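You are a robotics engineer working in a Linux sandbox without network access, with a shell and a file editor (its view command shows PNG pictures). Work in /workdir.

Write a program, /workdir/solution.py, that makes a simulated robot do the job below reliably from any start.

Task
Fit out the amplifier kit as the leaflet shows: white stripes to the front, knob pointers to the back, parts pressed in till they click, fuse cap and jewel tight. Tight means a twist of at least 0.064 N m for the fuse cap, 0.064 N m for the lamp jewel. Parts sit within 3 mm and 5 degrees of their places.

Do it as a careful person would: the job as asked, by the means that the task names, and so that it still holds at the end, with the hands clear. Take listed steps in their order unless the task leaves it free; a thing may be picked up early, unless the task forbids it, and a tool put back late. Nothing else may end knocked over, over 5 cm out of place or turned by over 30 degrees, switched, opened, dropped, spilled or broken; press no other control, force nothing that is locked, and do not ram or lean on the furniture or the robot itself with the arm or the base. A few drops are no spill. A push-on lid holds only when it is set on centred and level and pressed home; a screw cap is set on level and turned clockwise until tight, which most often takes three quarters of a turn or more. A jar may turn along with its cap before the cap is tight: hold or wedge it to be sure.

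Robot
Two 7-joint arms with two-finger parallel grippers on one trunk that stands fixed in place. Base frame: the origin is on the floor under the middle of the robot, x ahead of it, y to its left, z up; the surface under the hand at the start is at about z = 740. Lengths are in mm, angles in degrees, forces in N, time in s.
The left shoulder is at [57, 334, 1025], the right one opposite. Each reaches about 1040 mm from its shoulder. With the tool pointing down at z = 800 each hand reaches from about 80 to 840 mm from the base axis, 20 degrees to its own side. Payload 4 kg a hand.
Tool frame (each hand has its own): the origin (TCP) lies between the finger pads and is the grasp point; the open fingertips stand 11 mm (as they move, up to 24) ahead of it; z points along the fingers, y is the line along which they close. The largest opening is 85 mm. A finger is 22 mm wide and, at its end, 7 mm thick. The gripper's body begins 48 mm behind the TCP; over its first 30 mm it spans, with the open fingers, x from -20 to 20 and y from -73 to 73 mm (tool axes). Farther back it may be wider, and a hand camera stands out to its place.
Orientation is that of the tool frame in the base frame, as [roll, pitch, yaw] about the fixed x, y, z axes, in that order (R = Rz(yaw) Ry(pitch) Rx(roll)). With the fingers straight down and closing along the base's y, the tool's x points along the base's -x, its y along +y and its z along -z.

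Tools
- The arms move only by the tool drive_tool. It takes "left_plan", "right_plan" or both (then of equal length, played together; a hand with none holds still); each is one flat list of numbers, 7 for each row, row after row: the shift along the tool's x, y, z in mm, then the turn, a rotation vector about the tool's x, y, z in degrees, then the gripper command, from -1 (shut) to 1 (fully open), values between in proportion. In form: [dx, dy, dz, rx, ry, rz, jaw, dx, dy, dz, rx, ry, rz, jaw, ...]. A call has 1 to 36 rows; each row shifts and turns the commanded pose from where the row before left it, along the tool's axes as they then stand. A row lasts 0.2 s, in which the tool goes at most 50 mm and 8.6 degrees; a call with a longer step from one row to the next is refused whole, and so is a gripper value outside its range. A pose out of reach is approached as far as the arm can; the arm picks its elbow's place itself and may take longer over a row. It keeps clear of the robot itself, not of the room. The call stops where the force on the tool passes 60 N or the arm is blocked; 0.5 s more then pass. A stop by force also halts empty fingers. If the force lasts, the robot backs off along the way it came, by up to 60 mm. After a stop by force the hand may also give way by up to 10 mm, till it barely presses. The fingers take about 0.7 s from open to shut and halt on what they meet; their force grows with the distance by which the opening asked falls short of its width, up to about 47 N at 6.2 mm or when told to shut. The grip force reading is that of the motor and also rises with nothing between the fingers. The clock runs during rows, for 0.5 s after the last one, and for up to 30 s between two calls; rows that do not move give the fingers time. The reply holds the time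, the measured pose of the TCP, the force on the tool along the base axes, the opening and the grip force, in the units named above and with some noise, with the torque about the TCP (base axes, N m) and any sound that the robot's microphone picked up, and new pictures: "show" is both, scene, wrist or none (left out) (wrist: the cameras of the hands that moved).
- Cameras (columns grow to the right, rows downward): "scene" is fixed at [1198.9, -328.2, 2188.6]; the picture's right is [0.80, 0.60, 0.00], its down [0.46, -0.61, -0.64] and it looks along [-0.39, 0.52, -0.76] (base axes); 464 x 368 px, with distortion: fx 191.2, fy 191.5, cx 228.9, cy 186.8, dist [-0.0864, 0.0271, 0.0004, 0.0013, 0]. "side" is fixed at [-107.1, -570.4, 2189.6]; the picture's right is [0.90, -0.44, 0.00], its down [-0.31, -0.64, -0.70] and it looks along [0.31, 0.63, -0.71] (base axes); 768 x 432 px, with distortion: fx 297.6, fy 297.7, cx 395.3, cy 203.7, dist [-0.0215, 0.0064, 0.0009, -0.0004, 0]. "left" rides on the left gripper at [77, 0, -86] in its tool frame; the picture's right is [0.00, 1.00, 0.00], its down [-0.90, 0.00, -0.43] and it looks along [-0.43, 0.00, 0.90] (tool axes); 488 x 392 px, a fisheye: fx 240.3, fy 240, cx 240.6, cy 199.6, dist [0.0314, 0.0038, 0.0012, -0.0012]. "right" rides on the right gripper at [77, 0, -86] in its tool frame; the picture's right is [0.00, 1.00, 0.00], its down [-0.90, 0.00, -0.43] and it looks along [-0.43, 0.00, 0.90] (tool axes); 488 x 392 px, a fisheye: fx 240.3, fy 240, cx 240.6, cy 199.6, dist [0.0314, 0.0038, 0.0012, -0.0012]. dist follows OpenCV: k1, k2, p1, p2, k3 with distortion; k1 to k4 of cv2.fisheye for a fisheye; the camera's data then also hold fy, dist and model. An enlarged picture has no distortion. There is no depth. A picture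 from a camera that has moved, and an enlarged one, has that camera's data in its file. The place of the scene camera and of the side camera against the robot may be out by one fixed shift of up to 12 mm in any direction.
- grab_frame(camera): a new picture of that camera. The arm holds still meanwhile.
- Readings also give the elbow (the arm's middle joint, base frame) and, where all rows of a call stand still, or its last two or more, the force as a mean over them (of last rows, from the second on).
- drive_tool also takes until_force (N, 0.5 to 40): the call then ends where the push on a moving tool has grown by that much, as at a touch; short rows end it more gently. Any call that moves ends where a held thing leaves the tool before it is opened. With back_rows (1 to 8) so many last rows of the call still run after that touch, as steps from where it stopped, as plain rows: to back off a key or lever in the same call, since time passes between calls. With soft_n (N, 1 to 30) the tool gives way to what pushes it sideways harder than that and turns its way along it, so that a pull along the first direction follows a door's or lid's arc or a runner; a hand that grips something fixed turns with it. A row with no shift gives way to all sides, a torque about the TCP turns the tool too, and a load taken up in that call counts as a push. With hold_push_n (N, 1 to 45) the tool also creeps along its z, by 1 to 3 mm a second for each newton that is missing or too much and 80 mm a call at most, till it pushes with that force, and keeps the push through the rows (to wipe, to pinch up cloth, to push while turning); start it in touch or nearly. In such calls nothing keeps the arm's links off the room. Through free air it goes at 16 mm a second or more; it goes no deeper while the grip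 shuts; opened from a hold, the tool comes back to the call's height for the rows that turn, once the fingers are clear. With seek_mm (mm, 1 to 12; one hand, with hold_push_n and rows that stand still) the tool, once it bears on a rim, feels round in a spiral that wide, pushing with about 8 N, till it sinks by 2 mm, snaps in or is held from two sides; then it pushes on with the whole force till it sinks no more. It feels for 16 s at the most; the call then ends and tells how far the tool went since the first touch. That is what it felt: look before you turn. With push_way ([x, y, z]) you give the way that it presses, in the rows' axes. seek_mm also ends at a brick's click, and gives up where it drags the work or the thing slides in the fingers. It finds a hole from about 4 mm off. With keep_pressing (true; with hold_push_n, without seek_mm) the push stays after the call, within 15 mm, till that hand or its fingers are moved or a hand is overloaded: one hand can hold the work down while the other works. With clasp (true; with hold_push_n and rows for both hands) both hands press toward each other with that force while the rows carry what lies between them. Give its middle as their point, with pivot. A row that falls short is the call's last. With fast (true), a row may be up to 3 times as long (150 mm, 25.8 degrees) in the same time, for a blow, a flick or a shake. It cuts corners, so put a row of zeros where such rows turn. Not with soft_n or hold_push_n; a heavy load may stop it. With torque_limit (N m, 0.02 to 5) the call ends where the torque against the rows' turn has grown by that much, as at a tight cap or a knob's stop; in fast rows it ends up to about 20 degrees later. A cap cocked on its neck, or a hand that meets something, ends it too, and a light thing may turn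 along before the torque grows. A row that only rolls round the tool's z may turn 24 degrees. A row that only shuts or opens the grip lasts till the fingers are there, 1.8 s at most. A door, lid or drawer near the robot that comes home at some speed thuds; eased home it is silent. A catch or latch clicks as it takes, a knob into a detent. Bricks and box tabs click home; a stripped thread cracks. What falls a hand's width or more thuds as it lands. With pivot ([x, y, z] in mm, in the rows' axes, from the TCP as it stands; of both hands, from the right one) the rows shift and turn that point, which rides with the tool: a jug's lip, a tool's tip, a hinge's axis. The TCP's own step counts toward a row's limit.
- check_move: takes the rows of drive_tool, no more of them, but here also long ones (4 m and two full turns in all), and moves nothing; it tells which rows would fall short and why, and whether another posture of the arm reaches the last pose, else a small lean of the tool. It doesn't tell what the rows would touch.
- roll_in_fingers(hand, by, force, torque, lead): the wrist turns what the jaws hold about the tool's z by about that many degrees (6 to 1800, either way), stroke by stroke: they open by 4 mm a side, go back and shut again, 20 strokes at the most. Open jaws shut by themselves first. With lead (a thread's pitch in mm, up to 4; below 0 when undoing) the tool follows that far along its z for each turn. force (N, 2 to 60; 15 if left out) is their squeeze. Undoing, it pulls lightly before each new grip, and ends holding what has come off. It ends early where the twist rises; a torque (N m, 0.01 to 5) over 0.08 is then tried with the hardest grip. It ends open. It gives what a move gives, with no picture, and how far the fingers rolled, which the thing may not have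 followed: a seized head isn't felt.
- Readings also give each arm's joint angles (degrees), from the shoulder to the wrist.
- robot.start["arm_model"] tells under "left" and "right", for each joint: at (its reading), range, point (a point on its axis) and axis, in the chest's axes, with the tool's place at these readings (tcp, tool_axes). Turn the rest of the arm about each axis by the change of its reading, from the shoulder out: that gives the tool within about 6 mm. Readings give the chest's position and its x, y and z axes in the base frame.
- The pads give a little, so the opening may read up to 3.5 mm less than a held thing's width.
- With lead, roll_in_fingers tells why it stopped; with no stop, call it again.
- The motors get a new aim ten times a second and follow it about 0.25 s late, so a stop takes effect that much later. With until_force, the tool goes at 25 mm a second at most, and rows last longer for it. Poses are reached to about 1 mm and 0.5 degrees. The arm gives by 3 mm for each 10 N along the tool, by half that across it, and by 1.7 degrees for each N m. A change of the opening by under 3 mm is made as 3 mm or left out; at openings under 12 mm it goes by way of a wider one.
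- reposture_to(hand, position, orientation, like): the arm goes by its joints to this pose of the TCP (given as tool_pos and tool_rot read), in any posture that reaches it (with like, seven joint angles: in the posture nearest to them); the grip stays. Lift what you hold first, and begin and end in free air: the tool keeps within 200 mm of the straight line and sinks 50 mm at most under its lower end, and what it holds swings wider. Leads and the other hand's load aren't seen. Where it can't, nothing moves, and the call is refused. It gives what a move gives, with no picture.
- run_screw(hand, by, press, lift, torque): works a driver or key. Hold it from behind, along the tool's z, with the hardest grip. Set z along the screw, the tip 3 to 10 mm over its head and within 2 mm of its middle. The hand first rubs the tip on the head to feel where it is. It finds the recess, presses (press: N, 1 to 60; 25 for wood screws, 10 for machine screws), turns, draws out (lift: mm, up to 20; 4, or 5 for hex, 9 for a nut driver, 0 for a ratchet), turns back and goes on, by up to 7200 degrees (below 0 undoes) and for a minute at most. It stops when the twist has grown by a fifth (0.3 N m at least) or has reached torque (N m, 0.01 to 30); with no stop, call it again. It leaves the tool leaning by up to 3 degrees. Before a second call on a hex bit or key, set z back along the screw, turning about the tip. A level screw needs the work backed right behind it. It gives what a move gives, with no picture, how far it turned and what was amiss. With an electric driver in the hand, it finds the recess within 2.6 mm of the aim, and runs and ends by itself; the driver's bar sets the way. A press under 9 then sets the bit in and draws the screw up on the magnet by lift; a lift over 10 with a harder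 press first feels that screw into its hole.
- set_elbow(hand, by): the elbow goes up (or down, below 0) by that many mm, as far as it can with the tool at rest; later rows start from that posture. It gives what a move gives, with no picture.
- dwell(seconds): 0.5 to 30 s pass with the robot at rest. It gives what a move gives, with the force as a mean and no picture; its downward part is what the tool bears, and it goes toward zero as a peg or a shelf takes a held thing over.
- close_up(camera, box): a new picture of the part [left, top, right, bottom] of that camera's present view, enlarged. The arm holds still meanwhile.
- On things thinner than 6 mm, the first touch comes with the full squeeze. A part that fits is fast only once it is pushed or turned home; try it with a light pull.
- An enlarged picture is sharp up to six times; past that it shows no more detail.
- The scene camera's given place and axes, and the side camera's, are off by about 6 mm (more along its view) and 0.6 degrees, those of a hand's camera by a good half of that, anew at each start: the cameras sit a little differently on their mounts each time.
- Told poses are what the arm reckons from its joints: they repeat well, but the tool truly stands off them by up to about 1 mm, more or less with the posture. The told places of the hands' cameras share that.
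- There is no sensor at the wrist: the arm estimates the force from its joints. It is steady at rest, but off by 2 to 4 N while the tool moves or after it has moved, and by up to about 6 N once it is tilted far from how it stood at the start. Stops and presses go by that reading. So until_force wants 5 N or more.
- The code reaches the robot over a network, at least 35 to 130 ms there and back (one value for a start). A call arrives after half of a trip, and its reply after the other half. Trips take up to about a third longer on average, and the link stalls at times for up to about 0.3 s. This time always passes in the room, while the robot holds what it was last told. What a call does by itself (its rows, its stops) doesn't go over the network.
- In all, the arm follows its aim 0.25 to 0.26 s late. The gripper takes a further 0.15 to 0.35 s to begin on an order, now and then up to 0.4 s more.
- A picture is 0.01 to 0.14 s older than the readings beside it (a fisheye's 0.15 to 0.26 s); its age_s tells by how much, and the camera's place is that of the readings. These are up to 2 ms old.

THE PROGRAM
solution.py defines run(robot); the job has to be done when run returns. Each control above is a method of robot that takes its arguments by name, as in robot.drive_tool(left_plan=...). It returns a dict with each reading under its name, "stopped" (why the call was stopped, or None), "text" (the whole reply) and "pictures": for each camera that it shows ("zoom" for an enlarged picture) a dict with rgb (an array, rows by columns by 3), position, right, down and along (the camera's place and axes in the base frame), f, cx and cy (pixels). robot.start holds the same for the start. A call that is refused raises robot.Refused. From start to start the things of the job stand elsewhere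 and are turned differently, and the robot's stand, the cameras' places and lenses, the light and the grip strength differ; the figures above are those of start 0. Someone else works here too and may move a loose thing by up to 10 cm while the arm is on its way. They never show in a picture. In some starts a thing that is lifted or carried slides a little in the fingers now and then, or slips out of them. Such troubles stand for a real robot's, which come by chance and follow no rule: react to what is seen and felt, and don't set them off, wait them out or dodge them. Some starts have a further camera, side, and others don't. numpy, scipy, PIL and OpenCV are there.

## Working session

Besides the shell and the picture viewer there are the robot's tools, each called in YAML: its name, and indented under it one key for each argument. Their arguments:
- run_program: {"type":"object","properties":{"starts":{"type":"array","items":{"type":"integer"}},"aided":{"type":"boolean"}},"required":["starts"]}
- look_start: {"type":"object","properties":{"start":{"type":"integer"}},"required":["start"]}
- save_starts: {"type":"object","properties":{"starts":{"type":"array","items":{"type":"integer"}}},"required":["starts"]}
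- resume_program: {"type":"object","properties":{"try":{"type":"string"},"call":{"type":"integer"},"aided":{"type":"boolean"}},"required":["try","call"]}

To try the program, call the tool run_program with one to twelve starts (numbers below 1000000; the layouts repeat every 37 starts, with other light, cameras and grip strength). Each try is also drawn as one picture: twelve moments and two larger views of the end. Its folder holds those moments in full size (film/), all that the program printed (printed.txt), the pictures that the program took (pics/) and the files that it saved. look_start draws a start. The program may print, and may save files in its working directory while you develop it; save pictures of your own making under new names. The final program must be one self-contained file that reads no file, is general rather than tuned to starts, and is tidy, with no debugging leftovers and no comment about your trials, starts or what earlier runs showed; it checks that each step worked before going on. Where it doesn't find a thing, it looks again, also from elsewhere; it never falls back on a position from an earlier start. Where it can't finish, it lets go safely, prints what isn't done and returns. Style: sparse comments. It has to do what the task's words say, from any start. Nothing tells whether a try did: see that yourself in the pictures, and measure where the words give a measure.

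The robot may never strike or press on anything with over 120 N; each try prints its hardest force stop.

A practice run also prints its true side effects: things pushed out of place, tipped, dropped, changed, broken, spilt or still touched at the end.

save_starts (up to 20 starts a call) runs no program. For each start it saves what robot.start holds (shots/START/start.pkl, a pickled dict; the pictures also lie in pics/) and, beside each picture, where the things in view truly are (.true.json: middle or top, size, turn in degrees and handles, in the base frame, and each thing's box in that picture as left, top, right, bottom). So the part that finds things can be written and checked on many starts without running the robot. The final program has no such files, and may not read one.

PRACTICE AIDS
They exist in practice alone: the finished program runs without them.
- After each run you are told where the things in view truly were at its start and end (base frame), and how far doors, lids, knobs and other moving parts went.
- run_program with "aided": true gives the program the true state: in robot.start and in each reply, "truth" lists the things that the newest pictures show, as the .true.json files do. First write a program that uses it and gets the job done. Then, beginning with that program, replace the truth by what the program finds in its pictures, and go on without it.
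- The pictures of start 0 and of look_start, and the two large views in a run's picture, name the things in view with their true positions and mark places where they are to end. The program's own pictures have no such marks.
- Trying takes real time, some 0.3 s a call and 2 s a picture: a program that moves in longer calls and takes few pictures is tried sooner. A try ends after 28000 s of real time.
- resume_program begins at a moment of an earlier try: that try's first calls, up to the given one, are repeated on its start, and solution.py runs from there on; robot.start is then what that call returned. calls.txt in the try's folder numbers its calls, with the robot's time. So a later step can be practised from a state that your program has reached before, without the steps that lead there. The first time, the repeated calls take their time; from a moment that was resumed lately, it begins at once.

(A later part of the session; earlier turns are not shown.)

```bash
cd /workdir && cat src/a_base.py src/b_vision.py
```

```text
"""Fits out the amplifier kit: finds the parts with the hand cameras and seats them in the leaflet's order."""
from contextlib import suppress
from dataclasses import dataclass, replace
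from functools import cached_property, lru_cache
from itertools import product

import cv2
import numpy as np
from scipy.optimize import least_squares
from scipy.spatial.transform import Rotation
from scipy.stats import theilslopes

UP = np.array([0., 0., 1.])
TABLE, TRAY_FLOOR, TRAY_RIM, BLOCK_TOP, STAND_TOP, DECK, SOCKET_TOP = 740., 746., 750., 757.5, 762., 796., 811.
BOARD, PITCH, RIM, SPIGOT = 100., 66., 6., 12.


@dataclass
class Kind:
    """A part as a solid of revolution, with heights counted from its lower end."""
    walls: list         # (from height, radius, to height, radius, colour)
    face: tuple         # colour of the top, its dome's height and radius, radius of a ring on it
    clear: float        # how well its outline agrees with a clear picture of it
    grips: tuple        # heights at which it can be held, the best first
    width: float        # between the fingers
    lowest: float       # height that a fingertip has to stay above
    rim: float          # height at which its lower end meets its place
    seat: float         # height of its lower end when home
    count: int = 1
    plug: bool = False
    keyed: bool = False

    @property
    def length(self):
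        return self.walls[-1][2] + self.face[1]

    @property
    def radius(self):
        return max(max(w[1], w[3]) for w in self.walls)

    @property
    def rest(self):
        """Lying on a level surface: the height of its middle, and the slope of its axis."""
        middle, points = self.length / 2, [w[k:k + 2] for w in self.walls for k in (0, 2)]
        return max((r0 + (r1 - r0) * (middle - z0) / (z1 - z0), (r1 - r0) / (z1 - z0))
                   for (z0, r0), (z1, r1) in product(points, points) if z0 < middle < z1)


KINDS = {
    'rectifier': Kind([(12, 16, 37.5, 16, 'orange'), (37.5, 14.5, 67, 21.5, 'glass'), (67, 21.5, 84, 14.5, 'glass'),
                       (84, 14.5, 94, 14.5, 'glass')],
                      ('metal', 10, 14.2, 0), 0.47, (68, 75, 60, 30), 43, 40, 811, 797.8, 1, True, True),
    'output': Kind([(12, 16, 37.5, 16, 'black'), (37.5, 18.5, 89, 18.5, 'glass')],
                   ('metal', 9.5, 18, 0), 0.36, (70, 82, 55, 42), 37, 40, 811, 797.8, 2, True, True),
    'capacitor': Kind([(12, 16.5, 24, 16.5, 'black'), (24, 16.5, 74, 16.5, 'green')],
                      ('metal', 0, 0, 13), 0.45, (55, 66, 42, 30), 33, 26, 811, 797.8, 2, True, True),
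    'preamp': Kind([(12, 14.5, 31.5, 14.5, 'red'), (31.5, 13.5, 63, 13.5, 'glass')],
                   ('metal', 9, 13, 0), 0.45, (50, 59, 42, 30), 27, 33, 811, 797.8, 4, True, True),
    'shield': Kind([(0, 18.5, 80, 18.5, 'metal')], ('metal', 0, 0, 8), 0.5, (64, 72, 48, 32, 18), 37, 30, 811, 796, 4),
    'fuse': Kind([(0, 3.15, 6, 3.15, 'metal'), (6, 3, 26, 3, 'glass'), (26, 3.15, 32, 2.9, 'metal')],
                 ('metal', 0, 0, 0), 0.35, (27,), 6.3, 17.5, 812, 796),
    'cap': Kind([(0, 11.5, 35.5, 11.5, 'black')], ('black', 0, 0, 0), 0.45, (27, 18), 23, 12, 812, 799),
    'jewel': Kind([(0, 12, 14, 12, None)], ('red', 6, 9.5, 0), 0.6, (10,), 24, 1.5, 803, 799),
    'knob': Kind([(0, 13, 3, 13, 'cream'), (3, 9.7, 18, 9.7, 'cream')],
                 ('cream', 0, 0, 0), 0.55, (13,), 19.3, 3.8, 810, 798, 4, keyed=True),
}

# Places in the chassis frame (x along it, y to its back), grouped as the leaflet's steps.
STEPS = [
    [('rectifier', -72, 64), ('output', 0, 64), ('output', 72, 64)],
    [('capacitor', -160, -8), ('capacitor', 160, -8)],
    [('preamp', x, -4) for x in (-90, -30, 30, 90)],
    [('shield', x, -4) for x in (-90, -30, 30, 90)],
    [('fuse', -162, -70)],
    [('cap', -162, -70), ('jewel', 162, -70)],
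    [('knob', x, -66) for x in (-90, -30, 30, 90)],
]
PLACES = [place for step in STEPS for place in step]
SCREWED, COVERS = ('cap', 'jewel'), {'shield': 'preamp', 'cap': 'fuse'}
SOCKETS = np.array([place[1:] for step in STEPS[:3] for place in step], float)


def rot(axis, degrees):
    return Rotation.from_rotvec(np.multiply.outer(degrees, axis), degrees=True).as_matrix()


def unit(v):
    return v / (np.linalg.norm(v, axis=-1, keepdims=True) + 1e-9)


def heading(degrees):
    a = np.radians(degrees)
    return np.stack([np.cos(a), np.sin(a), 0 * a], -1)


def bearing(v):
    return np.degrees(np.arctan2(v[..., 1], v[..., 0]))


def wrap(degrees):
    return (degrees + 180) % 360 - 180


def grid(*axes):
    return np.stack(np.meshgrid(*axes, indexing='ij'), -1).reshape(-1, len(axes)).astype(float)


def ramp(x, zero, one):
    return np.clip((x - zero) / (one - zero), 0, 1)


# ---------------------------------------------------------------- pictures

BINS = 8
COLOURS = ['red', 'orange', 'green', 'black', 'cream', 'metal', 'wood', 'blue', 'mat', 'ground']
MAT_HUE = np.array([0., -0.23])


class Camera:
    """What is learnt about a hand camera: how it sits on its mount (mm, degrees) and its colour cast."""

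    def __init__(self):
        self.fix, self.cast = np.zeros(6), np.zeros(2)

    def balance(self, views):
        """Takes the commonest greenish hue in the pictures for the mat's."""
        hues = np.concatenate([view.hues()[0][::6, ::6].reshape(-1, 2) for view in views])
        hue = MAT_HUE
        for _ in range(10):
            hue = np.average(hues, 0, np.exp(-((hues - hue) ** 2).sum(1) / 0.005) + 1e-12)
        self.cast = self.cast + hue - MAT_HUE


class View:
    """An undistorted picture with its camera."""

    def __init__(self, picture, camera):
        self.picture, self.camera, self.rgb, self.f = picture, camera, picture['rgb'], picture['f']
        self.centre = np.array([picture['cx'], picture['cy']]) - 0.5
        self.correct()

    def correct(self):
        u, _, v = np.linalg.svd(np.stack([self.picture[k] for k in ('right', 'down', 'along')], 1))
        self.eye = self.picture['position'] + u @ v @ self.camera.fix[:3]
        self.axes = u @ v @ Rotation.from_rotvec(self.camera.fix[3:], degrees=True).as_matrix()

    def project(self, points):
        c = (points - self.eye) @ self.axes
        return self.centre + self.f * c[..., :2] / np.maximum(c[..., 2:], 1)

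    def sees(self, points, border=0):
        uv = self.project(points)
        return ((uv >= border) & (uv <= np.array(self.rgb.shape[1::-1]) - 1 - border)).all(-1)

    def sample(self, points, image=None):
        uv = self.project(points).astype(np.float32)
        return cv2.remap(self.rgb if image is None else image, uv[..., 0], uv[..., 1], cv2.INTER_LINEAR)

    def plan(self, middle, half, step, yaw=0., image=None):
        """The picture as seen on the level plane through `middle`; columns run along x, rows along y."""
        g = np.arange(-half, half + step / 2, step)
        return self.sample(middle + g[None, :, None] * heading(yaw) + g[:, None, None] * heading(yaw + 90), image)

    def logs(self, floor):
        return np.log(cv2.GaussianBlur(self.rgb.astype(np.float32), (0, 0), 1.1) + floor)

    def hues(self):
        logs = self.logs(6)
        return logs[..., ::2] - logs[..., 1:2] - self.camera.cast.astype(np.float32), logs

    @cached_property
    def colours(self):
        hues, logs = self.hues()
        u, v = hues.transpose(2, 0, 1)
        light = logs[..., 1] - np.clip(np.percentile(logs[::4, ::4, 1], 65), np.log(60), np.log(110))

        def near(u0, v0, du, dv):
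            return ramp(np.hypot((u - u0) / du, (v - v0) / dv), 1.6, 0.8)
        maps = dict(red=ramp(u, 0.5, 0.75) * ramp(v, -0.85, -0.65),
                    orange=ramp(u, 0.3, 0.42) * ramp(v, -0.65, -0.85),
                    green=ramp(u, -0.1, -0.25) * ramp(v, -0.27, -0.4),
                    black=ramp(light, -0.2, -0.55) * ramp(np.hypot(u - 0.12, v + 0.25), 0.48, 0.33),
                    cream=near(0.15, -0.36, 0.1, 0.12) * ramp(light, -0.5, 0.1),
                    metal=near(0.12, -0.17, 0.09, 0.13) * ramp(light, -1.1, -0.7),
                    wood=near(0.33, -0.58, 0.15, 0.2),
                    blue=ramp(v - u, -0.1, 0.1),
                    mat=near(*MAT_HUE, 0.07, 0.09))
        maps['ground'] = np.maximum(maps['mat'], maps['wood'])
        return (1 + 254 * np.array([maps[c] for c in COLOURS])).astype(np.uint8)

    @cached_property
    def edges(self):
        strength, angle = thin_edges(self.logs(25))
        return [(255 * strength * ramp(np.cos(2 * angle - 2 * np.pi * b / BINS), 0.45, 0.87)).astype(np.uint8)
                for b in range(BINS)]

    @lru_cache(20)
    def evidence(self, spread):
        """Maps of edges by direction, widened by `spread` pixels, then of colours; 0 only on the border."""
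        disc = cv2.getStructuringElement(cv2.MORPH_ELLIPSE, (2 * spread + 1,) * 2)
        maps = [cv2.GaussianBlur(cv2.dilate(edge, disc), (0, 0), 0.3 + 0.45 * spread) for edge in self.edges]
        clutter = [cv2.blur(maps[b - BINS // 2], (2 * spread + 7,) * 2) for b in range(BINS)]
        maps = np.concatenate([[cv2.max(cv2.addWeighted(a, 1, b, -0.7, 0), 1) for a, b in zip(maps, clutter)],
                               self.colours])
        maps[:, [0, -1]] = maps[:, :, [0, -1]] = 0
        return maps

    def edge_maps(self, point, along):
        d = self.project(point + along) - self.project(point)
        return np.round(np.arctan2(d[..., 0], -d[..., 1]) * BINS / np.pi).astype(int) % BINS


def thin_edges(logs):
    gx, gy = cv2.Sobel(logs, -1, 1, 0, scale=1 / 8), cv2.Sobel(logs, -1, 0, 1, scale=1 / 8)
    xx, yy, xy = (gx * gx).sum(-1), (gy * gy).sum(-1), (gx * gy).sum(-1)
    angle = 0.5 * np.arctan2(2 * xy, xx - yy)
    size = np.sqrt(0.5 * (xx + yy + np.hypot(xx - yy, 2 * xy)))
    y, x = np.indices(size.shape, np.float32)
    crest = np.ones(size.shape, bool)
    for s in (-1, 1):
        crest &= size >= cv2.remap(size, x + s * np.cos(angle), y + s * np.sin(angle), cv2.INTER_LINEAR)
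    noise = max(np.percentile(size, 25), 0.002)
    return crest * ramp(size, 2.5 * noise, 2.5 * noise + 0.035) ** 0.7, angle


# ---------------------------------------------------------------- outlines of the parts

def marks_of(kind):
    """Rows of (height, radius, angle, slope, role, weight, map); the roles are named in `outline`."""
    rows, rings = [], {}
    for z0, r0, z1, r1, colour in kind.walls:
        trust = 0.6 if colour == 'glass' else 1
        n = int(np.clip((z1 - z0) / 5, 1, 8))
        for t, s in grid((np.arange(n) + 0.5) / n, (-1, 1)):
            rows.append((z0 + t * (z1 - z0), r0 + t * (r1 - r0), s, (r1 - r0) / (z1 - z0), 0, trust * (z1 - z0) / n, 0))
        if colour != 'glass':
            rings.update({(z0, round(r0)): r0, (z1, round(r1)): r1})
        if colour in COLOURS:
            rows += [(z0 + t * (z1 - z0), r0, a, 0, 3, (z1 - z0) * r0 / 3, BINS + COLOURS.index(colour))
                     for t in (0.25, 0.75) for a in (-0.7, 0.3, 0.7)]
    colour, height, radius, ring = kind.face
    top, wide = kind.walls[-1][2:4]
    if height:
        if colour != 'metal':
            rings[top, round(radius)] = radius
        rows += [(top, radius, a, 0, 2, radius * np.pi / 10, 0) for a in np.arange(20) * np.pi / 10]
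    if ring:
        rings[top, round(ring)] = ring
    for (z, _), r in rings.items():
        rows += [(z, r, a, 0, 1, r * np.pi / 8, 0) for a in np.arange(16) * np.pi / 8]
    r = 0.5 * (ring + wide) if 0 < ring < wide / 2 else 0.5 * (radius or wide)
    rows += [(top + 0.85 * height, r, a, np.inf, 3, wide ** 2 / (16 if colour == 'metal' else 4),
              BINS + COLOURS.index(colour)) for a in (0.4, 2, 3.5, 5.1)]
    rows += [(t * kind.length, kind.radius + 4, s, 0, 4, 1, BINS + COLOURS.index('ground'))
             for t, s in grid((0.15, 0.5, 0.85), (-1, 1))]
    return np.array(rows).T


MARKS = {name: marks_of(kind) for name, kind in KINDS.items()}


def outline(name, view, foot, axis):
    """For each pose, the part's marks in space with their evidence maps and weights."""
    kind = KINDS[name]
    z, r, angle, slope, role, length, layer = MARKS[name]
    flank, _, dome, paint, ground = (role == k for k in range(5))
    on_top = np.isinf(slope)
    slope = np.where(on_top, 0, slope)
    high = ((view.eye - foot) * axis).sum(-1, keepdims=True)
    out = view.eye - foot - high * axis
    far = np.linalg.norm(out, axis=-1, keepdims=True) + 1e-6
    frame = np.stack([out / far, np.cross(axis, out / far), axis], 1)

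    graze = (r + slope * (high - z)) / far
    phi = np.where(flank | ground, angle * np.arccos(np.clip(graze, -1, 1)), angle)
    shown = ~flank | (abs(graze) < 1)
    c, s, one = np.cos(phi), np.sin(phi), np.ones_like(phi)
    point = np.stack([r * c, r * s, z * one], -1)
    along = np.where(flank[:, None], np.stack([slope * c, slope * s, one], -1), np.stack([-s, c, 0 * one], -1))
    solids = [(w[0], w[2], min(w[1], w[3]) * (0.75 if w[4] == 'glass' else 1)) for w in kind.walls]
    if kind.face[1]:
        _, height, radius, _ = kind.face
        top = kind.walls[-1][2]
        lean = np.arctan2(far, (high - top) * radius / height)
        c, s = c[:, dome], s[:, dome]
        point[:, dome] = np.stack([radius * c * np.cos(lean), radius * s, top - height * c * np.sin(lean)], -1)
        along[:, dome] = unit(np.stack([-radius * s * np.cos(lean), radius * c, height * s * np.sin(lean)], -1))
        shown[:, dome] = c < 1.3 * np.cos(lean) ** 4
        solids.append((top, top + 0.55 * height, 0.8 * radius))

    ray = np.stack([far, 0 * far, high], -1) - point
    nearest = -(point[..., :2] * ray[..., :2]).sum(-1) / ((ray[..., :2] ** 2).sum(-1) + 1e-9)
    rise = np.where(abs(ray[..., 2]) < 1e-3, 1e-3, ray[..., 2])
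    for z0, z1, radius in solids:
        a, b = (z0 + 0.3 - point[..., 2]) / rise, (z1 - 0.3 - point[..., 2]) / rise
        a, b = np.maximum(np.minimum(a, b), 0), np.maximum(a, b)
        t = np.clip(nearest, a, b)
        shown &= (b <= a) | (np.hypot(*(point[..., i] + t * ray[..., i] for i in (0, 1))) > radius - 0.3)

    ray = unit(ray)
    facing = np.where(on_top, ray[..., 2], (ray[..., :2] * unit(point[..., :2])).sum(-1))
    mirror = ~on_top & (layer == BINS + COLOURS.index('metal'))
    facing = np.where(mirror, ramp(facing, 0.6, 0.9), facing)
    weight = shown * length * np.where(paint, np.maximum(facing, 0), np.linalg.norm(np.cross(along, ray), axis=-1))
    for chosen in (role < 3, paint, ground):
        weight[:, chosen] /= weight[:, chosen].sum(1, keepdims=True) + 1e-6
    point = foot[:, None] + point @ frame
    layer = np.where(role < 3, view.edge_maps(point, along @ frame), layer.astype(int))
    return point, layer, weight[..., None] * np.stack([role < 3, paint, ground], -1)


def border(half, height, layer, weight, centre=(0, 0), count=8):
    """Marks along a level rectangle, as rows of (x, y, height, direction, map, weight); map -1 is an edge."""
    layer = BINS + COLOURS.index(layer) if layer else -1
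    half, rows = np.broadcast_to(half, 2), []
    for t, s in grid((np.arange(count) + 0.5) * 2 / count - 1, (-1, 1)):
        rows += [(t * half[0], s * half[1], 0), (s * half[0], t * half[1], 90)]
    return [(centre[0] + x, centre[1] + y, height, a, layer, weight / len(rows)) for x, y, a in rows]


PATTERNS = {name: np.array(rows).T for name, rows in dict(
    chassis=border((200, 100), DECK, None, 1, count=6) + border((190, 92), DECK, 'blue', 0.7, count=4)
    + border((110, 34), DECK, 'blue', 0.3, count=2)
    + [mark for x in (-160, 160) for mark in border((25, 12), 858, 'black', 0.25, (x, 70), 1)]
    + [mark for x, y in SOCKETS for mark in border(12, SOCKET_TOP, 'cream', 1 / 9, (x, y), 1)[:2]],
    block=border(BOARD, BLOCK_TOP, None, 1) + border(BOARD - 6, BLOCK_TOP, 'wood', 1, count=5)
    + border(BOARD + 12, TABLE, 'mat', 1, count=5),
    tray=border(BOARD, TRAY_RIM, None, 0.5) + border(BOARD - RIM, TRAY_RIM, None, 0.5)
    + border(BOARD - 6, TRAY_RIM, 'wood', 1, count=5) + border(BOARD + 12, TABLE, 'mat', 1, count=5),
    stand=border(12, STAND_TOP, None, 1, count=5) + border(8, STAND_TOP, 'wood', 1, count=1)
    + border(18, TRAY_FLOOR, 'ground', 1, count=1),
).items()}


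def pattern(name, view, origin, axis):
    """As `outline`, for the chassis and the boards; `axis` is their x."""
    x, y, z, angle, layer, weight = PATTERNS[name]
    frame = np.stack([axis, np.cross(UP, axis), np.broadcast_to(UP, axis.shape)], 1)
    point = origin[:, None] + np.stack([x, y, z], -1) @ frame
    main = np.isin(layer - BINS, [COLOURS.index('wood'), COLOURS.index('blue')])
    groups = np.stack([layer < 0, main, (layer >= 0) & ~main], -1)
    layer = np.where(layer < 0, view.edge_maps(point, heading(angle) @ frame), layer.astype(int))
    return point, layer, np.broadcast_to(weight[:, None] * groups, (*layer.shape, 3))


def agreement(name, views, foot, axis, shifts, spread):
    """How well edges, colours and surroundings bear out the thing at each pose and shift, about 1 for a clear part."""
    total, seen = np.zeros((2, len(foot), len(shifts), 3), np.float32)
    for view in views:
        if name in KINDS:
            near = view.sees(foot + axis * KINDS[name].length / 2, -20)
        else:
            near = view.sees(foot + UP * TABLE, -150)
        if not near.any():
            continue
        point, layer, weight = (outline if name in KINDS else pattern)(name, view, foot[near], axis[near])
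        a, b = ((point - view.eye) @ view.axes).astype(np.float32), (shifts @ view.axes).astype(np.float32)
        maps = view.evidence(max(1, round(spread * view.f / max(a[..., 2].mean(), 60))))
        _, rows, columns = maps.shape
        x, y, depth = (a[:, None, :, i] + b[None, :, None, i] for i in range(3))
        scale = np.float32(view.f) / np.maximum(depth, 1)
        x = np.clip(x * scale + np.float32(view.centre[0] + 0.5), 0, columns - 1).astype(np.int32)
        y = np.clip(y * scale + np.float32(view.centre[1] + 0.5), 0, rows - 1).astype(np.int32)
        found = maps.ravel()[(layer * rows * columns).astype(np.int32)[:, None] + y * columns + x]
        weight = weight.astype(np.float32)
        total[near] += found @ weight / 255
        seen[near] += (found > 0) @ weight
    edges, colours, surroundings = np.moveaxis(total / np.maximum(seen, 1), -1, 0)
    return edges * (0.35 + 0.65 * colours) * (0.6 + 0.4 * surroundings) / (KINDS[name].clear if name in KINDS else 0.42)
```

```bash
cd /workdir && cat src/c_find.py
```

```text
# ---------------------------------------------------------------- finding things

@dataclass
class Frame:
    """Where the chassis or a board stands; its origin is at height 0."""
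    origin: np.ndarray
    yaw: float

    def at(self, x, y, z):
        return self.origin + rot(UP, self.yaw) @ (x, y, z)

    def covers(self, points, half):
        return (abs((points - self.origin) @ rot(UP, self.yaw))[..., :2] < half).all(-1)


def best_of(name, views, foot, axis, shifts, spread):
    """For each pose, its best score and the foot that gave it."""
    n = 10000 // len(shifts)
    scores = np.concatenate([agreement(name, views, foot[i:i + n], axis[i:i + n], shifts, spread)
                             for i in range(0, len(foot), n)])
    return scores.max(1), foot + shifts[scores.argmax(1)]


def refine(name, views, foot, axis, steps, turn=0., pitch=0., rise=0.):
    """Coarse-to-fine search round a pose; `turn` and `pitch` are degrees, `rise` mm, for each mm of step."""
    half = KINDS[name].length / 2 if name in KINDS else 0
    level = unit(np.cross(axis, UP)) if abs(axis[2]) < 0.9 else heading(0.)
    score = 0
    for step in steps:
        around, five = step * np.arange(-3, 4), step * np.arange(-2, 3)
        turns = grid(five * turn if turn else [0], five * pitch if pitch else [0])
        axes = rot(unit(np.cross(level, axis)), turns[:, 0]) @ rot(level, turns[:, 1]) @ axis
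        feet = foot + half * (axis - axes)
        scores, feet = best_of(name, views, feet, axes, grid(around, around, five * rise if rise else [0]), step)
        k = scores.argmax()
        score, foot, axis = scores[k], feet[k], axes[k]
    return score, foot, axis


def refit(name, views, frame, steps=(1, 0.4)):
    score, origin, axis = refine(name, views, frame.origin, heading(frame.yaw), steps, turn=0.5)
    return score, Frame(origin, bearing(axis))


def find_frames(name, views, width, period):
    """The likeliest places of the chassis or a board, as (score, frame), the best first."""
    poses = grid(np.arange(430, 751, 80), np.arange(-width, width + 1, 80), [0], np.arange(0, period, 5))
    around = np.arange(-36, 40, 8)
    scores, feet = best_of(name, views, poses[:, :3], heading(poses[:, 3]), grid(around, around, [0]), 4.5)
    found = []
    for _ in range(8):
        k = scores.argmax()
        found.append(refit(name, views, Frame(feet[k], poses[k, 3]), (3, 1.5, 0.6)))
        scores[(np.linalg.norm(feet - feet[k], axis=1) < 30) & (abs(wrap(poses[:, 3] - poses[k, 3])) < 90)] = 0
    return sorted(found, key=lambda fit: -fit[0])


def holes_of(block):
    return np.array([block.at(x, y, BLOCK_TOP - SPIGOT) for x, y in PITCH * grid((-1, 0, 1), (-1, 0, 1))])


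def find_boards(views):
    """The tray, known by its rim, and the block, known by the valves in it, with the lower of their scores."""
    def filled(frame):
        scores = [best_of(name, views, holes_of(frame), np.tile(UP, (9, 1)), grid((-2, 0, 2), (-2, 0, 2), [0]), 1)[0]
                  for name in KINDS if KINDS[name].plug]
        return np.sort(np.max(scores, 0))[-5:].mean()
    found = find_frames('block', views, 560, 90)
    score, tray = max((refit('tray', views, frame, (2, 1, 0.5)) for _, frame in found), key=lambda fit: fit[0])
    blocks = [((score + filled(frame)) / 2 * (np.linalg.norm(frame.origin - tray.origin) > 180), frame)
              for score, frame in found]
    other, block = max(blocks, key=lambda fit: fit[0])
    return min(score, other), block, tray


FINE = 0.25


def dots(angles, radius, size, inner, outer):
    g = np.arange(-outer, outer + FINE / 2, FINE)
    x, y = np.meshgrid(g, g)
    distance = np.min([np.hypot(x - a, y - b) for a, b, _ in radius * heading(angles)], 0)
    mask = (np.hypot(x, y) > inner) & (np.hypot(x, y) < outer) & ~((abs(x) < 3) & (y < 0) & (y > -7.5))
    return ramp(distance, size + 0.4, size - 0.4).astype(np.float32), mask.astype(np.float32)


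PIN_HOLES, DIAL = dots(np.arange(22.5, 360, 45), 8.73, 1.7, 6, 11.5), dots(np.arange(-45, 226, 27), 16.4, 1.1, 14, 19)
LANDMARKS = [(x, y, SOCKET_TOP) for x, y in SOCKETS] + [(x, y, DECK) for _, x, y in STEPS[-1]]


def sightings(view, chassis, reach):
    """The sockets and dials that the picture shows within `reach` of their places, as (landmark, point)."""
    found = []
    for landmark in LANDMARKS:
        (template, mask), sign = (PIN_HOLES, -1) if landmark[2] == SOCKET_TOP else (DIAL, 1)
        middle = chassis.at(*landmark)
        if not view.sees(middle + 16 * heading(np.arange(0., 360, 45))).all():
            continue
        patch = view.plan(middle, len(template) // 2 * FINE + reach, FINE, chassis.yaw)[..., 0].astype(np.float32)
        match = np.nan_to_num(sign * cv2.matchTemplate(patch, template, cv2.TM_CCOEFF_NORMED, mask=mask), posinf=0)
        j, i = np.unravel_index(match.argmax(), match.shape)
        if 0.62 < match[j, i] <= 1 and min(i, j) > 0 and max(i, j) < len(match) - 1:
            x, y = ((k + 0.5 * (a - c) / (a - 2 * b + c - 1e-9)) * FINE - reach
                    for k, (a, b, c) in ((i, match[j, i - 1:i + 2]), (j, match[j - 1:j + 2, i])))
            found.append((landmark, chassis.at(landmark[0] + x, landmark[1] + y, landmark[2])))
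    return found


def adjust(views, chassis, reach, cameras=()):
    """Fits the chassis, and the mounts of those cameras, to the landmarks; also tells how many were seen."""
    seen = [(view, [(mark, view.project(point)) for mark, point in sightings(view, chassis, reach)]) for view in views]
    seen = [(view, *map(np.array, zip(*marks))) for view, marks in seen if marks]
    count = sum(len(marks) for _, marks, _ in seen)
    if count < 3:
        return chassis, count

    def misses(x):
        for camera, fix in zip(cameras, x[3:].reshape(-1, 6)):
            camera.fix = fix.copy()
        for view in views:
            view.correct()
        out = [x[3:] * np.tile([0.05, 0.05, 0.05, 0.4, 0.4, 0.4], len(cameras))]
        for view, marks, pixels in seen:
            points = np.r_[x[:2], 0] + marks @ rot(UP, x[2]).T
            size = np.linalg.norm(points - view.eye, axis=1, keepdims=True) / view.f
            out.append(((view.project(points) - pixels) * size).ravel())
        return np.concatenate(out)
    x = np.concatenate([chassis.origin[:2], [chassis.yaw], *(camera.fix for camera in cameras)])
    x = least_squares(misses, x, loss='cauchy', f_scale=reach / 10).x
    misses(x)
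    return Frame(np.r_[x[:2], 0], x[2]), count


@dataclass(eq=False)
class Part:
    name: str
    foot: np.ndarray            # middle of its lower end
    axis: np.ndarray
    mark: np.ndarray = None     # the way its stripe faces; for a knob, away from its pointer
    home: tuple = None          # the place on the chassis at which it sits
    fast: bool = False          # pressed or screwed home
    score: float = 0.           # how well pictures bore its pose out; 0 while that is in doubt
    failures: tuple = ()        # tool poses at which a grip on it did not work

    @property
    def kind(self):
        return KINDS[self.name]

    @property
    def upright(self):
        return self.axis[2] > 0.9

    @property
    def middle(self):
        return self.foot + self.axis * self.kind.length / 2

    @property
    def top(self):
        return self.foot + self.axis * self.kind.length

    @property
    def frame(self):
        """Its axes: toward its mark if that is known, else upward or ahead; sideways; along it."""
        x = self.mark if self.mark is not None else heading(0.) if abs(self.axis[2]) > 0.9 else UP
        y = unit(np.cross(self.axis, x))
        return np.stack([np.cross(y, self.axis), y, self.axis], 1)

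    def moved(self, p, R):
        return replace(self, foot=p + R @ self.foot, axis=R @ self.axis, mark=R @ self.frame[:, 0])

    def obstacles(self):
        if self.upright:
            steps = [(self.kind.walls[-1][3], self.kind.length)]
            steps += [(r0, z1 if r1 == r0 else (z0 + z1) / 2) for z0, r0, z1, r1, _ in self.kind.walls
                      if r0 > steps[0][0] + 0.5]
            return [(*(self.foot + z * self.axis)[:2], 0, 0, 0, r, self.foot[2] + z) for r, z in steps]
        top = self.middle[2] + abs(self.axis[2]) * self.kind.length / 2 + self.kind.radius
        return [(*self.middle[:2], bearing(self.axis), self.kind.length / 2, self.kind.radius, 0, top)]

    def overlaps(self, other):
        if self.upright and other.home and COVERS.get(self.name) == other.name:
            return False
        a, b = (p.foot + np.outer(np.linspace(0.2, 0.8, 5) * p.kind.length, p.axis) for p in (self, other))
        return np.linalg.norm(a[:, None] - b, axis=-1).min() < 0.8 * (self.kind.radius + other.kind.radius)


def laid(name, point, yaw):
    """The part lying on a level surface, with its middle over the point."""
    height, slope = KINDS[name].rest
    axis = unit(heading(yaw) + slope * UP)
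    return Part(name, point + height * UP - axis * KINDS[name].length / 2, axis)


def score_of(part, views):
    return agreement(part.name, views, part.foot[None], part.axis[None], np.zeros((1, 3)), 0.5)[0, 0]


def fitted(part, views, steps, free=False):
    """The part where the pictures show it, scored; if `free`, its height and slope are sought too."""
    turn = 2.5 * (not part.upright)
    _, foot, axis = refine(part.name, views, part.foot, part.axis, steps, turn, turn * free, free)
    part = replace(part, foot=foot, axis=axis)
    return replace(part, score=score_of(part, views))


def reversed_part(part):
    return replace(part, foot=part.top, axis=-part.axis)


def has_hole(part, view):
    """Whether the picture shows the ring of a hole in the part's upper end."""
    rings = np.array([7., 9.])[:, None, None] * heading(np.arange(0., 360, 10))
    shifts = grid([0], np.arange(-2, 2.1, 0.5), np.arange(-4, 4.1, 0.25))
    logs = view.logs(12)
    inner, outer = (view.sample(part.top + (shifts[:, None] + ring) @ part.frame.T, logs) for ring in rings)
    return np.percentile(np.linalg.norm(outer - inner, axis=-1), 25, axis=1).max() > 0.22


def centroid(values, weights, cut):
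    weights = np.maximum(weights - cut * weights.max(-1, keepdims=True), 0) + 1e-9
    return weights @ values / weights.sum(-1)


def centred(part, view):
    """The plug, shifted across the line of sight till the edges of its base lie evenly on either side."""
    low, radius, high = part.kind.walls[0][:3]
    side, across = unit(np.cross(part.axis, view.eye - part.foot)), np.arange(-radius - 5, radius + 5.05, 0.1)
    strip = part.foot + np.arange(low - 20, high - 2, 0.5)[:, None, None] * part.axis + across[:, None] * side
    edges = np.linalg.norm(np.gradient(view.sample(strip, view.logs(12)), axis=1), axis=-1)
    edges = (edges * ramp(abs(across), radius - 12, radius - 10)).astype(np.float32)
    match = cv2.matchTemplate(np.pad(edges, ((0, 0), (60, 60))), edges[:, ::-1].copy(), cv2.TM_CCORR)[0]
    return replace(part, foot=part.foot + side * centroid(np.linspace(-3, 3, 121), match - match.min(), 0.7))


def read_mark(part, view):
    """The contrast of the part's stripe or pointer in the picture, and the way that its mark then faces."""
    part, angles = centred(part, view) if part.kind.plug else part, np.arange(0., 360, 0.5)
    out, round_it = heading(angles) @ part.frame.T, heading(angles + 90) @ part.frame.T
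    blue = cv2.GaussianBlur(np.log(view.rgb[..., 2] + np.float32(12)), (0, 0), 0.7)
    if part.kind.plug:
        low, radius, high = part.kind.walls[0][:3]
        line = part.foot + np.linspace(low + 2, high - 2, 9)[:, None, None] * part.axis + (radius + 0.4) * out
        shown, half = out @ unit(np.cross(part.axis, np.cross(view.eye - part.foot, part.axis))) > 0.4, 1.5
    else:
        line = part.top - np.linspace(4, 9, 9)[:, None, None] * out
        shown, half, blue = True, 1., -blue
    left, *middle, right = (view.sample(line + k * half * round_it, blue) for k in (-2.2, -0.5, 0, 0.5, 2.2))
    contrast = np.median(np.mean(middle, 0) - np.maximum(left, right), 0) * shown * view.sees(line[4], 3)
    k = contrast.argmax()
    mark = unit(centroid(out, contrast * (abs(wrap(angles - angles[k])) < 15), 0.4))
    if part.name == 'knob':
        radii, across = np.arange(1.5, 8.1, 0.25), np.arange(-5, 5.05, 0.1)
        bar = np.interp(abs(across[30:-30]), (0, 0.8, 1.4, 2), (1, 1, -1.3, -1.3)).astype(np.float32)
        for _ in range(2):
            side = np.cross(part.axis, mark)
            strip = view.sample(part.top - radii[:, None, None] * mark + across[:, None] * side, blue)
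            middles = centroid(across[20:-20], cv2.matchTemplate(strip, bar[None] - bar.mean(), cv2.TM_CCORR), 0.5)
            mark = unit(mark - theilslopes(middles, radii)[0] * side)
    return contrast[k], mark


def marks_seen(part, views):
    """Plain readings of the part's mark, as (degrees by which a stripe was seen from aside, mark), the best first."""
    readings = [(view, *read_mark(part, view)) for view in views]
    return sorted(((abs(wrap(bearing(mark) - bearing(view.eye - part.foot))) if part.kind.plug else -contrast, mark)
                   for view, contrast, mark in readings if contrast > (0.28 if part.kind.plug else 0.18)),
                  key=lambda reading: reading[0])


def clear_mark(part, views, within):
    return next((mark for aside, mark in marks_seen(part, views) if aside < within), None)


class Bench:
    """What is known of the things on the table."""

    def __init__(self):
        self.chassis = self.block = self.tray = self.stand = None
        self.back = 740.
        self.parts = []

    def target(self, place):
        name, x, y = place
        return Part(name, self.chassis.at(x, y, KINDS[name].seat), UP, heading(self.chassis.yaw - 90), place, score=1)

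    def follow(self, name, frame, least):
        """Takes the chassis or a board, with what is on it, to be at the frame if that is `least` or more away."""
        was, half = getattr(self, name), (200, 100) if name == 'chassis' else BOARD
        turn = wrap(frame.yaw - was.yaw) if name == 'chassis' else (frame.yaw - was.yaw + 45) % 90 - 45
        R = rot(UP, turn)
        shift = frame.origin - R @ was.origin
        if np.linalg.norm(frame.origin - was.origin) + abs(turn) * 2 < least:
            return False
        for part in self.parts:
            if was.covers(part.middle, half):
                part.foot, part.axis = shift + R @ part.foot, R @ part.axis
                part.mark = None if part.mark is None else R @ part.mark
        if name == 'tray':
            self.stand = Frame(shift + R @ self.stand.origin, self.stand.yaw + turn)
        setattr(self, name, Frame(frame.origin, was.yaw + turn))
        return True

    def level(self, points):
        return np.select([self.chassis.covers(points, (200, 100)), self.block.covers(points, BOARD),
                          self.tray.covers(points, BOARD)], [DECK, BLOCK_TOP, TRAY_FLOOR], TABLE)

    def obstacles(self, but=None):
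        """Rows of (x, y, yaw, half length, half width, corner radius, top); the leaflet slopes up behind the kit."""
        rows = [(self.back + 500 + 20 * k, 0, 0, 500, 2000, 0, TABLE + 35 * (k + 1)) for k in range(9)]
        if self.tray is None:
            return rows + [(0, 0, 0, 2000, 2000, 0, 870)]
        rows.append((0, 0, 0, 2000, 2000, 0, TABLE))
        boxes = [(self.chassis, 0, 0, 200, 100, 0, DECK), (self.block, 0, 0, BOARD, BOARD, 0, BLOCK_TOP),
                 (self.tray, 0, 0, BOARD, BOARD, 0, TRAY_FLOOR)]
        for s in (-1, 1):
            boxes += [(self.chassis, s * 160, 70, 36, 27, 0, 858), (self.chassis, s * 162, -70, 0, 0, 8, 812),
                      (self.tray, s * (BOARD - RIM / 2), 0, RIM / 2, BOARD, 0, TRAY_RIM),
                      (self.tray, 0, s * (BOARD - RIM / 2), BOARD, RIM / 2, 0, TRAY_RIM)]
        boxes += [(self.chassis, x, y, 0, 0, 16 if z > DECK else 3, SOCKET_TOP) for x, y, z in LANDMARKS]
        if self.stand is not None:
            boxes.append((self.stand, 0, 0, 12, 12, 0, STAND_TOP))
        rows += [(*frame.at(x, y, 0)[:2], frame.yaw, *size) for frame, x, y, *size in boxes]
        return rows + [row for part in self.parts if part is not but for row in part.obstacles()]

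    def mark_back(self):
        """Notes how far back the kit reaches."""
        corners = [frame.at(x * a, y * b, 0)[0] for x, y in grid((-1, 1), (-1, 1)) for frame, a, b in
                   ((self.chassis, 200, 100), (self.block, BOARD, BOARD), (self.tray, BOARD, BOARD))]
        ends = [max(part.foot[0], 2 * part.middle[0] - part.foot[0]) + part.kind.radius for part in self.parts]
        self.back = max(self.back, max(corners) + 25, *np.add(ends, 5))

    def guesses(self, name, views, middle, half, lying, count):
        """The best matches for a part that stands or lies within `half` of the middle, on whatever is there."""
        kind = KINDS[name]
        tiles = middle * (1, 1, 0) + grid(*(np.arange(-h, h + 1, 32) for h in np.broadcast_to(half, 2)), [0])
        tiles = tiles[tiles[:, 0] < self.back + 48]
        levels = self.level(tiles[:, None] + grid((-15, 15), (-15, 15), [0]))
        spots = np.unique((tiles[:, None] + levels[..., None] * UP).reshape(-1, 3), axis=0)
        if not len(spots):
            return []
        axes = heading(np.arange(0., 360, 15)) if lying else UP[None]
        axis, foot = np.tile(axes, (len(spots), 1)), np.repeat(spots, len(axes), 0)
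        level = foot[:, 2].copy()
        if lying:
            foot = foot + UP * kind.radius - axis * kind.length / 2
        step = 4 if lying and name != 'fuse' else 2
        around = np.arange(step / 2 - 16, 16, step)
        scores, feet = best_of(name, views, foot, axis, grid(around, around, [0]), 0.55 * step)
        middles = feet + axis * kind.length / 2
        scores[self.level(middles) != level] = 0
        found = []
        while len(found) < count and scores.max() > 0.15:
            k = scores.argmax()
            score, foot, way = refine(name, views, feet[k], axis[k], (1.5, 0.6), turn=3 * lying, pitch=1.5 * lying)
            found.append(Part(name, foot, way, score=score))
            scores[(np.linalg.norm(middles - middles[k], axis=1) < 20) & (axis @ axis[k] > -0.5)] = 0
        return found

    def settled(self, guess, views):
        """The pose and score of a guessed part, from close pictures of it."""
        name, steps = guess.name, (3, 1.5, 0.6, 0.3)
        starts = [guess]
        if not guess.upright:
            starts = [laid(name, np.r_[part.middle[:2], self.level(part.middle)], bearing(part.axis) + turn)
                      for part in [guess] + self.guesses(name, views, guess.middle, 16, True, 1) for turn in (0, 180)]
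        fits = [(fitted(start, views, steps), 0) for start in starts]
        for start in starts:    # it may rest on something
            fit = fitted(start, views, steps, True)
            if fit.middle[2] > start.middle[2] + 4:
                fits.append((fit, 0.15))
        part = max(fits, key=lambda fit: fit[0].score - fit[1])[0]
        if not part.upright:    # a long straight edge fits as well further along
            part.score -= 0.5 * max(score_of(replace(part, foot=part.foot + k * part.kind.length * part.axis), views)
                                    for k in (-0.7, 0.7))
        return replace(part, mark=None, failures=guess.failures)

    def in_holes(self, name, views):
        places = holes_of(self.block) if KINDS[name].plug else [self.stand.at(0, 0, TRAY_FLOOR)] * (name == 'fuse')
        fits = [refine(name, views, place, UP, (0.6, 0.3)) for place in places]
        return [Part(name, foot, UP, score=score) for score, foot, _ in fits]

    def find_stand(self, views):
        """The fuse's little block stands in a corner of the tray."""
        fits = [refit('stand', views, Frame(self.tray.at(x, y, 0), self.tray.yaw), (1.5, 0.5))
                for x, y in PITCH * grid((-1, 1), (-1, 1))]
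        self.stand = max(fits, key=lambda fit: fit[0])[1]

    def missing(self):
        return [name for name, kind in KINDS.items() if sum(p.name == name for p in self.parts) < kind.count]

    def admit(self, guesses, least):
        for part in sorted(guesses, key=lambda p: -p.score):
            if part.score >= least and part.name in self.missing() and not any(map(part.overlaps, self.parts)):
                part.home = next((place for place in PLACES if place[0] == part.name and part.upright
                                  and np.linalg.norm(part.foot - self.target(place).foot) < 6), None)
                part.fast = part.fast and bool(part.home)
                self.parts.append(part)

    def candidates(self, names, views, middle, half, count):
        found = [part for name in names for part in self.in_holes(name, views)]
        found += [part for name in names for lying in (False, True)
                  for part in self.guesses(name, views, middle, half, lying, count)]
        return sorted(found, key=lambda part: -part.score)
```

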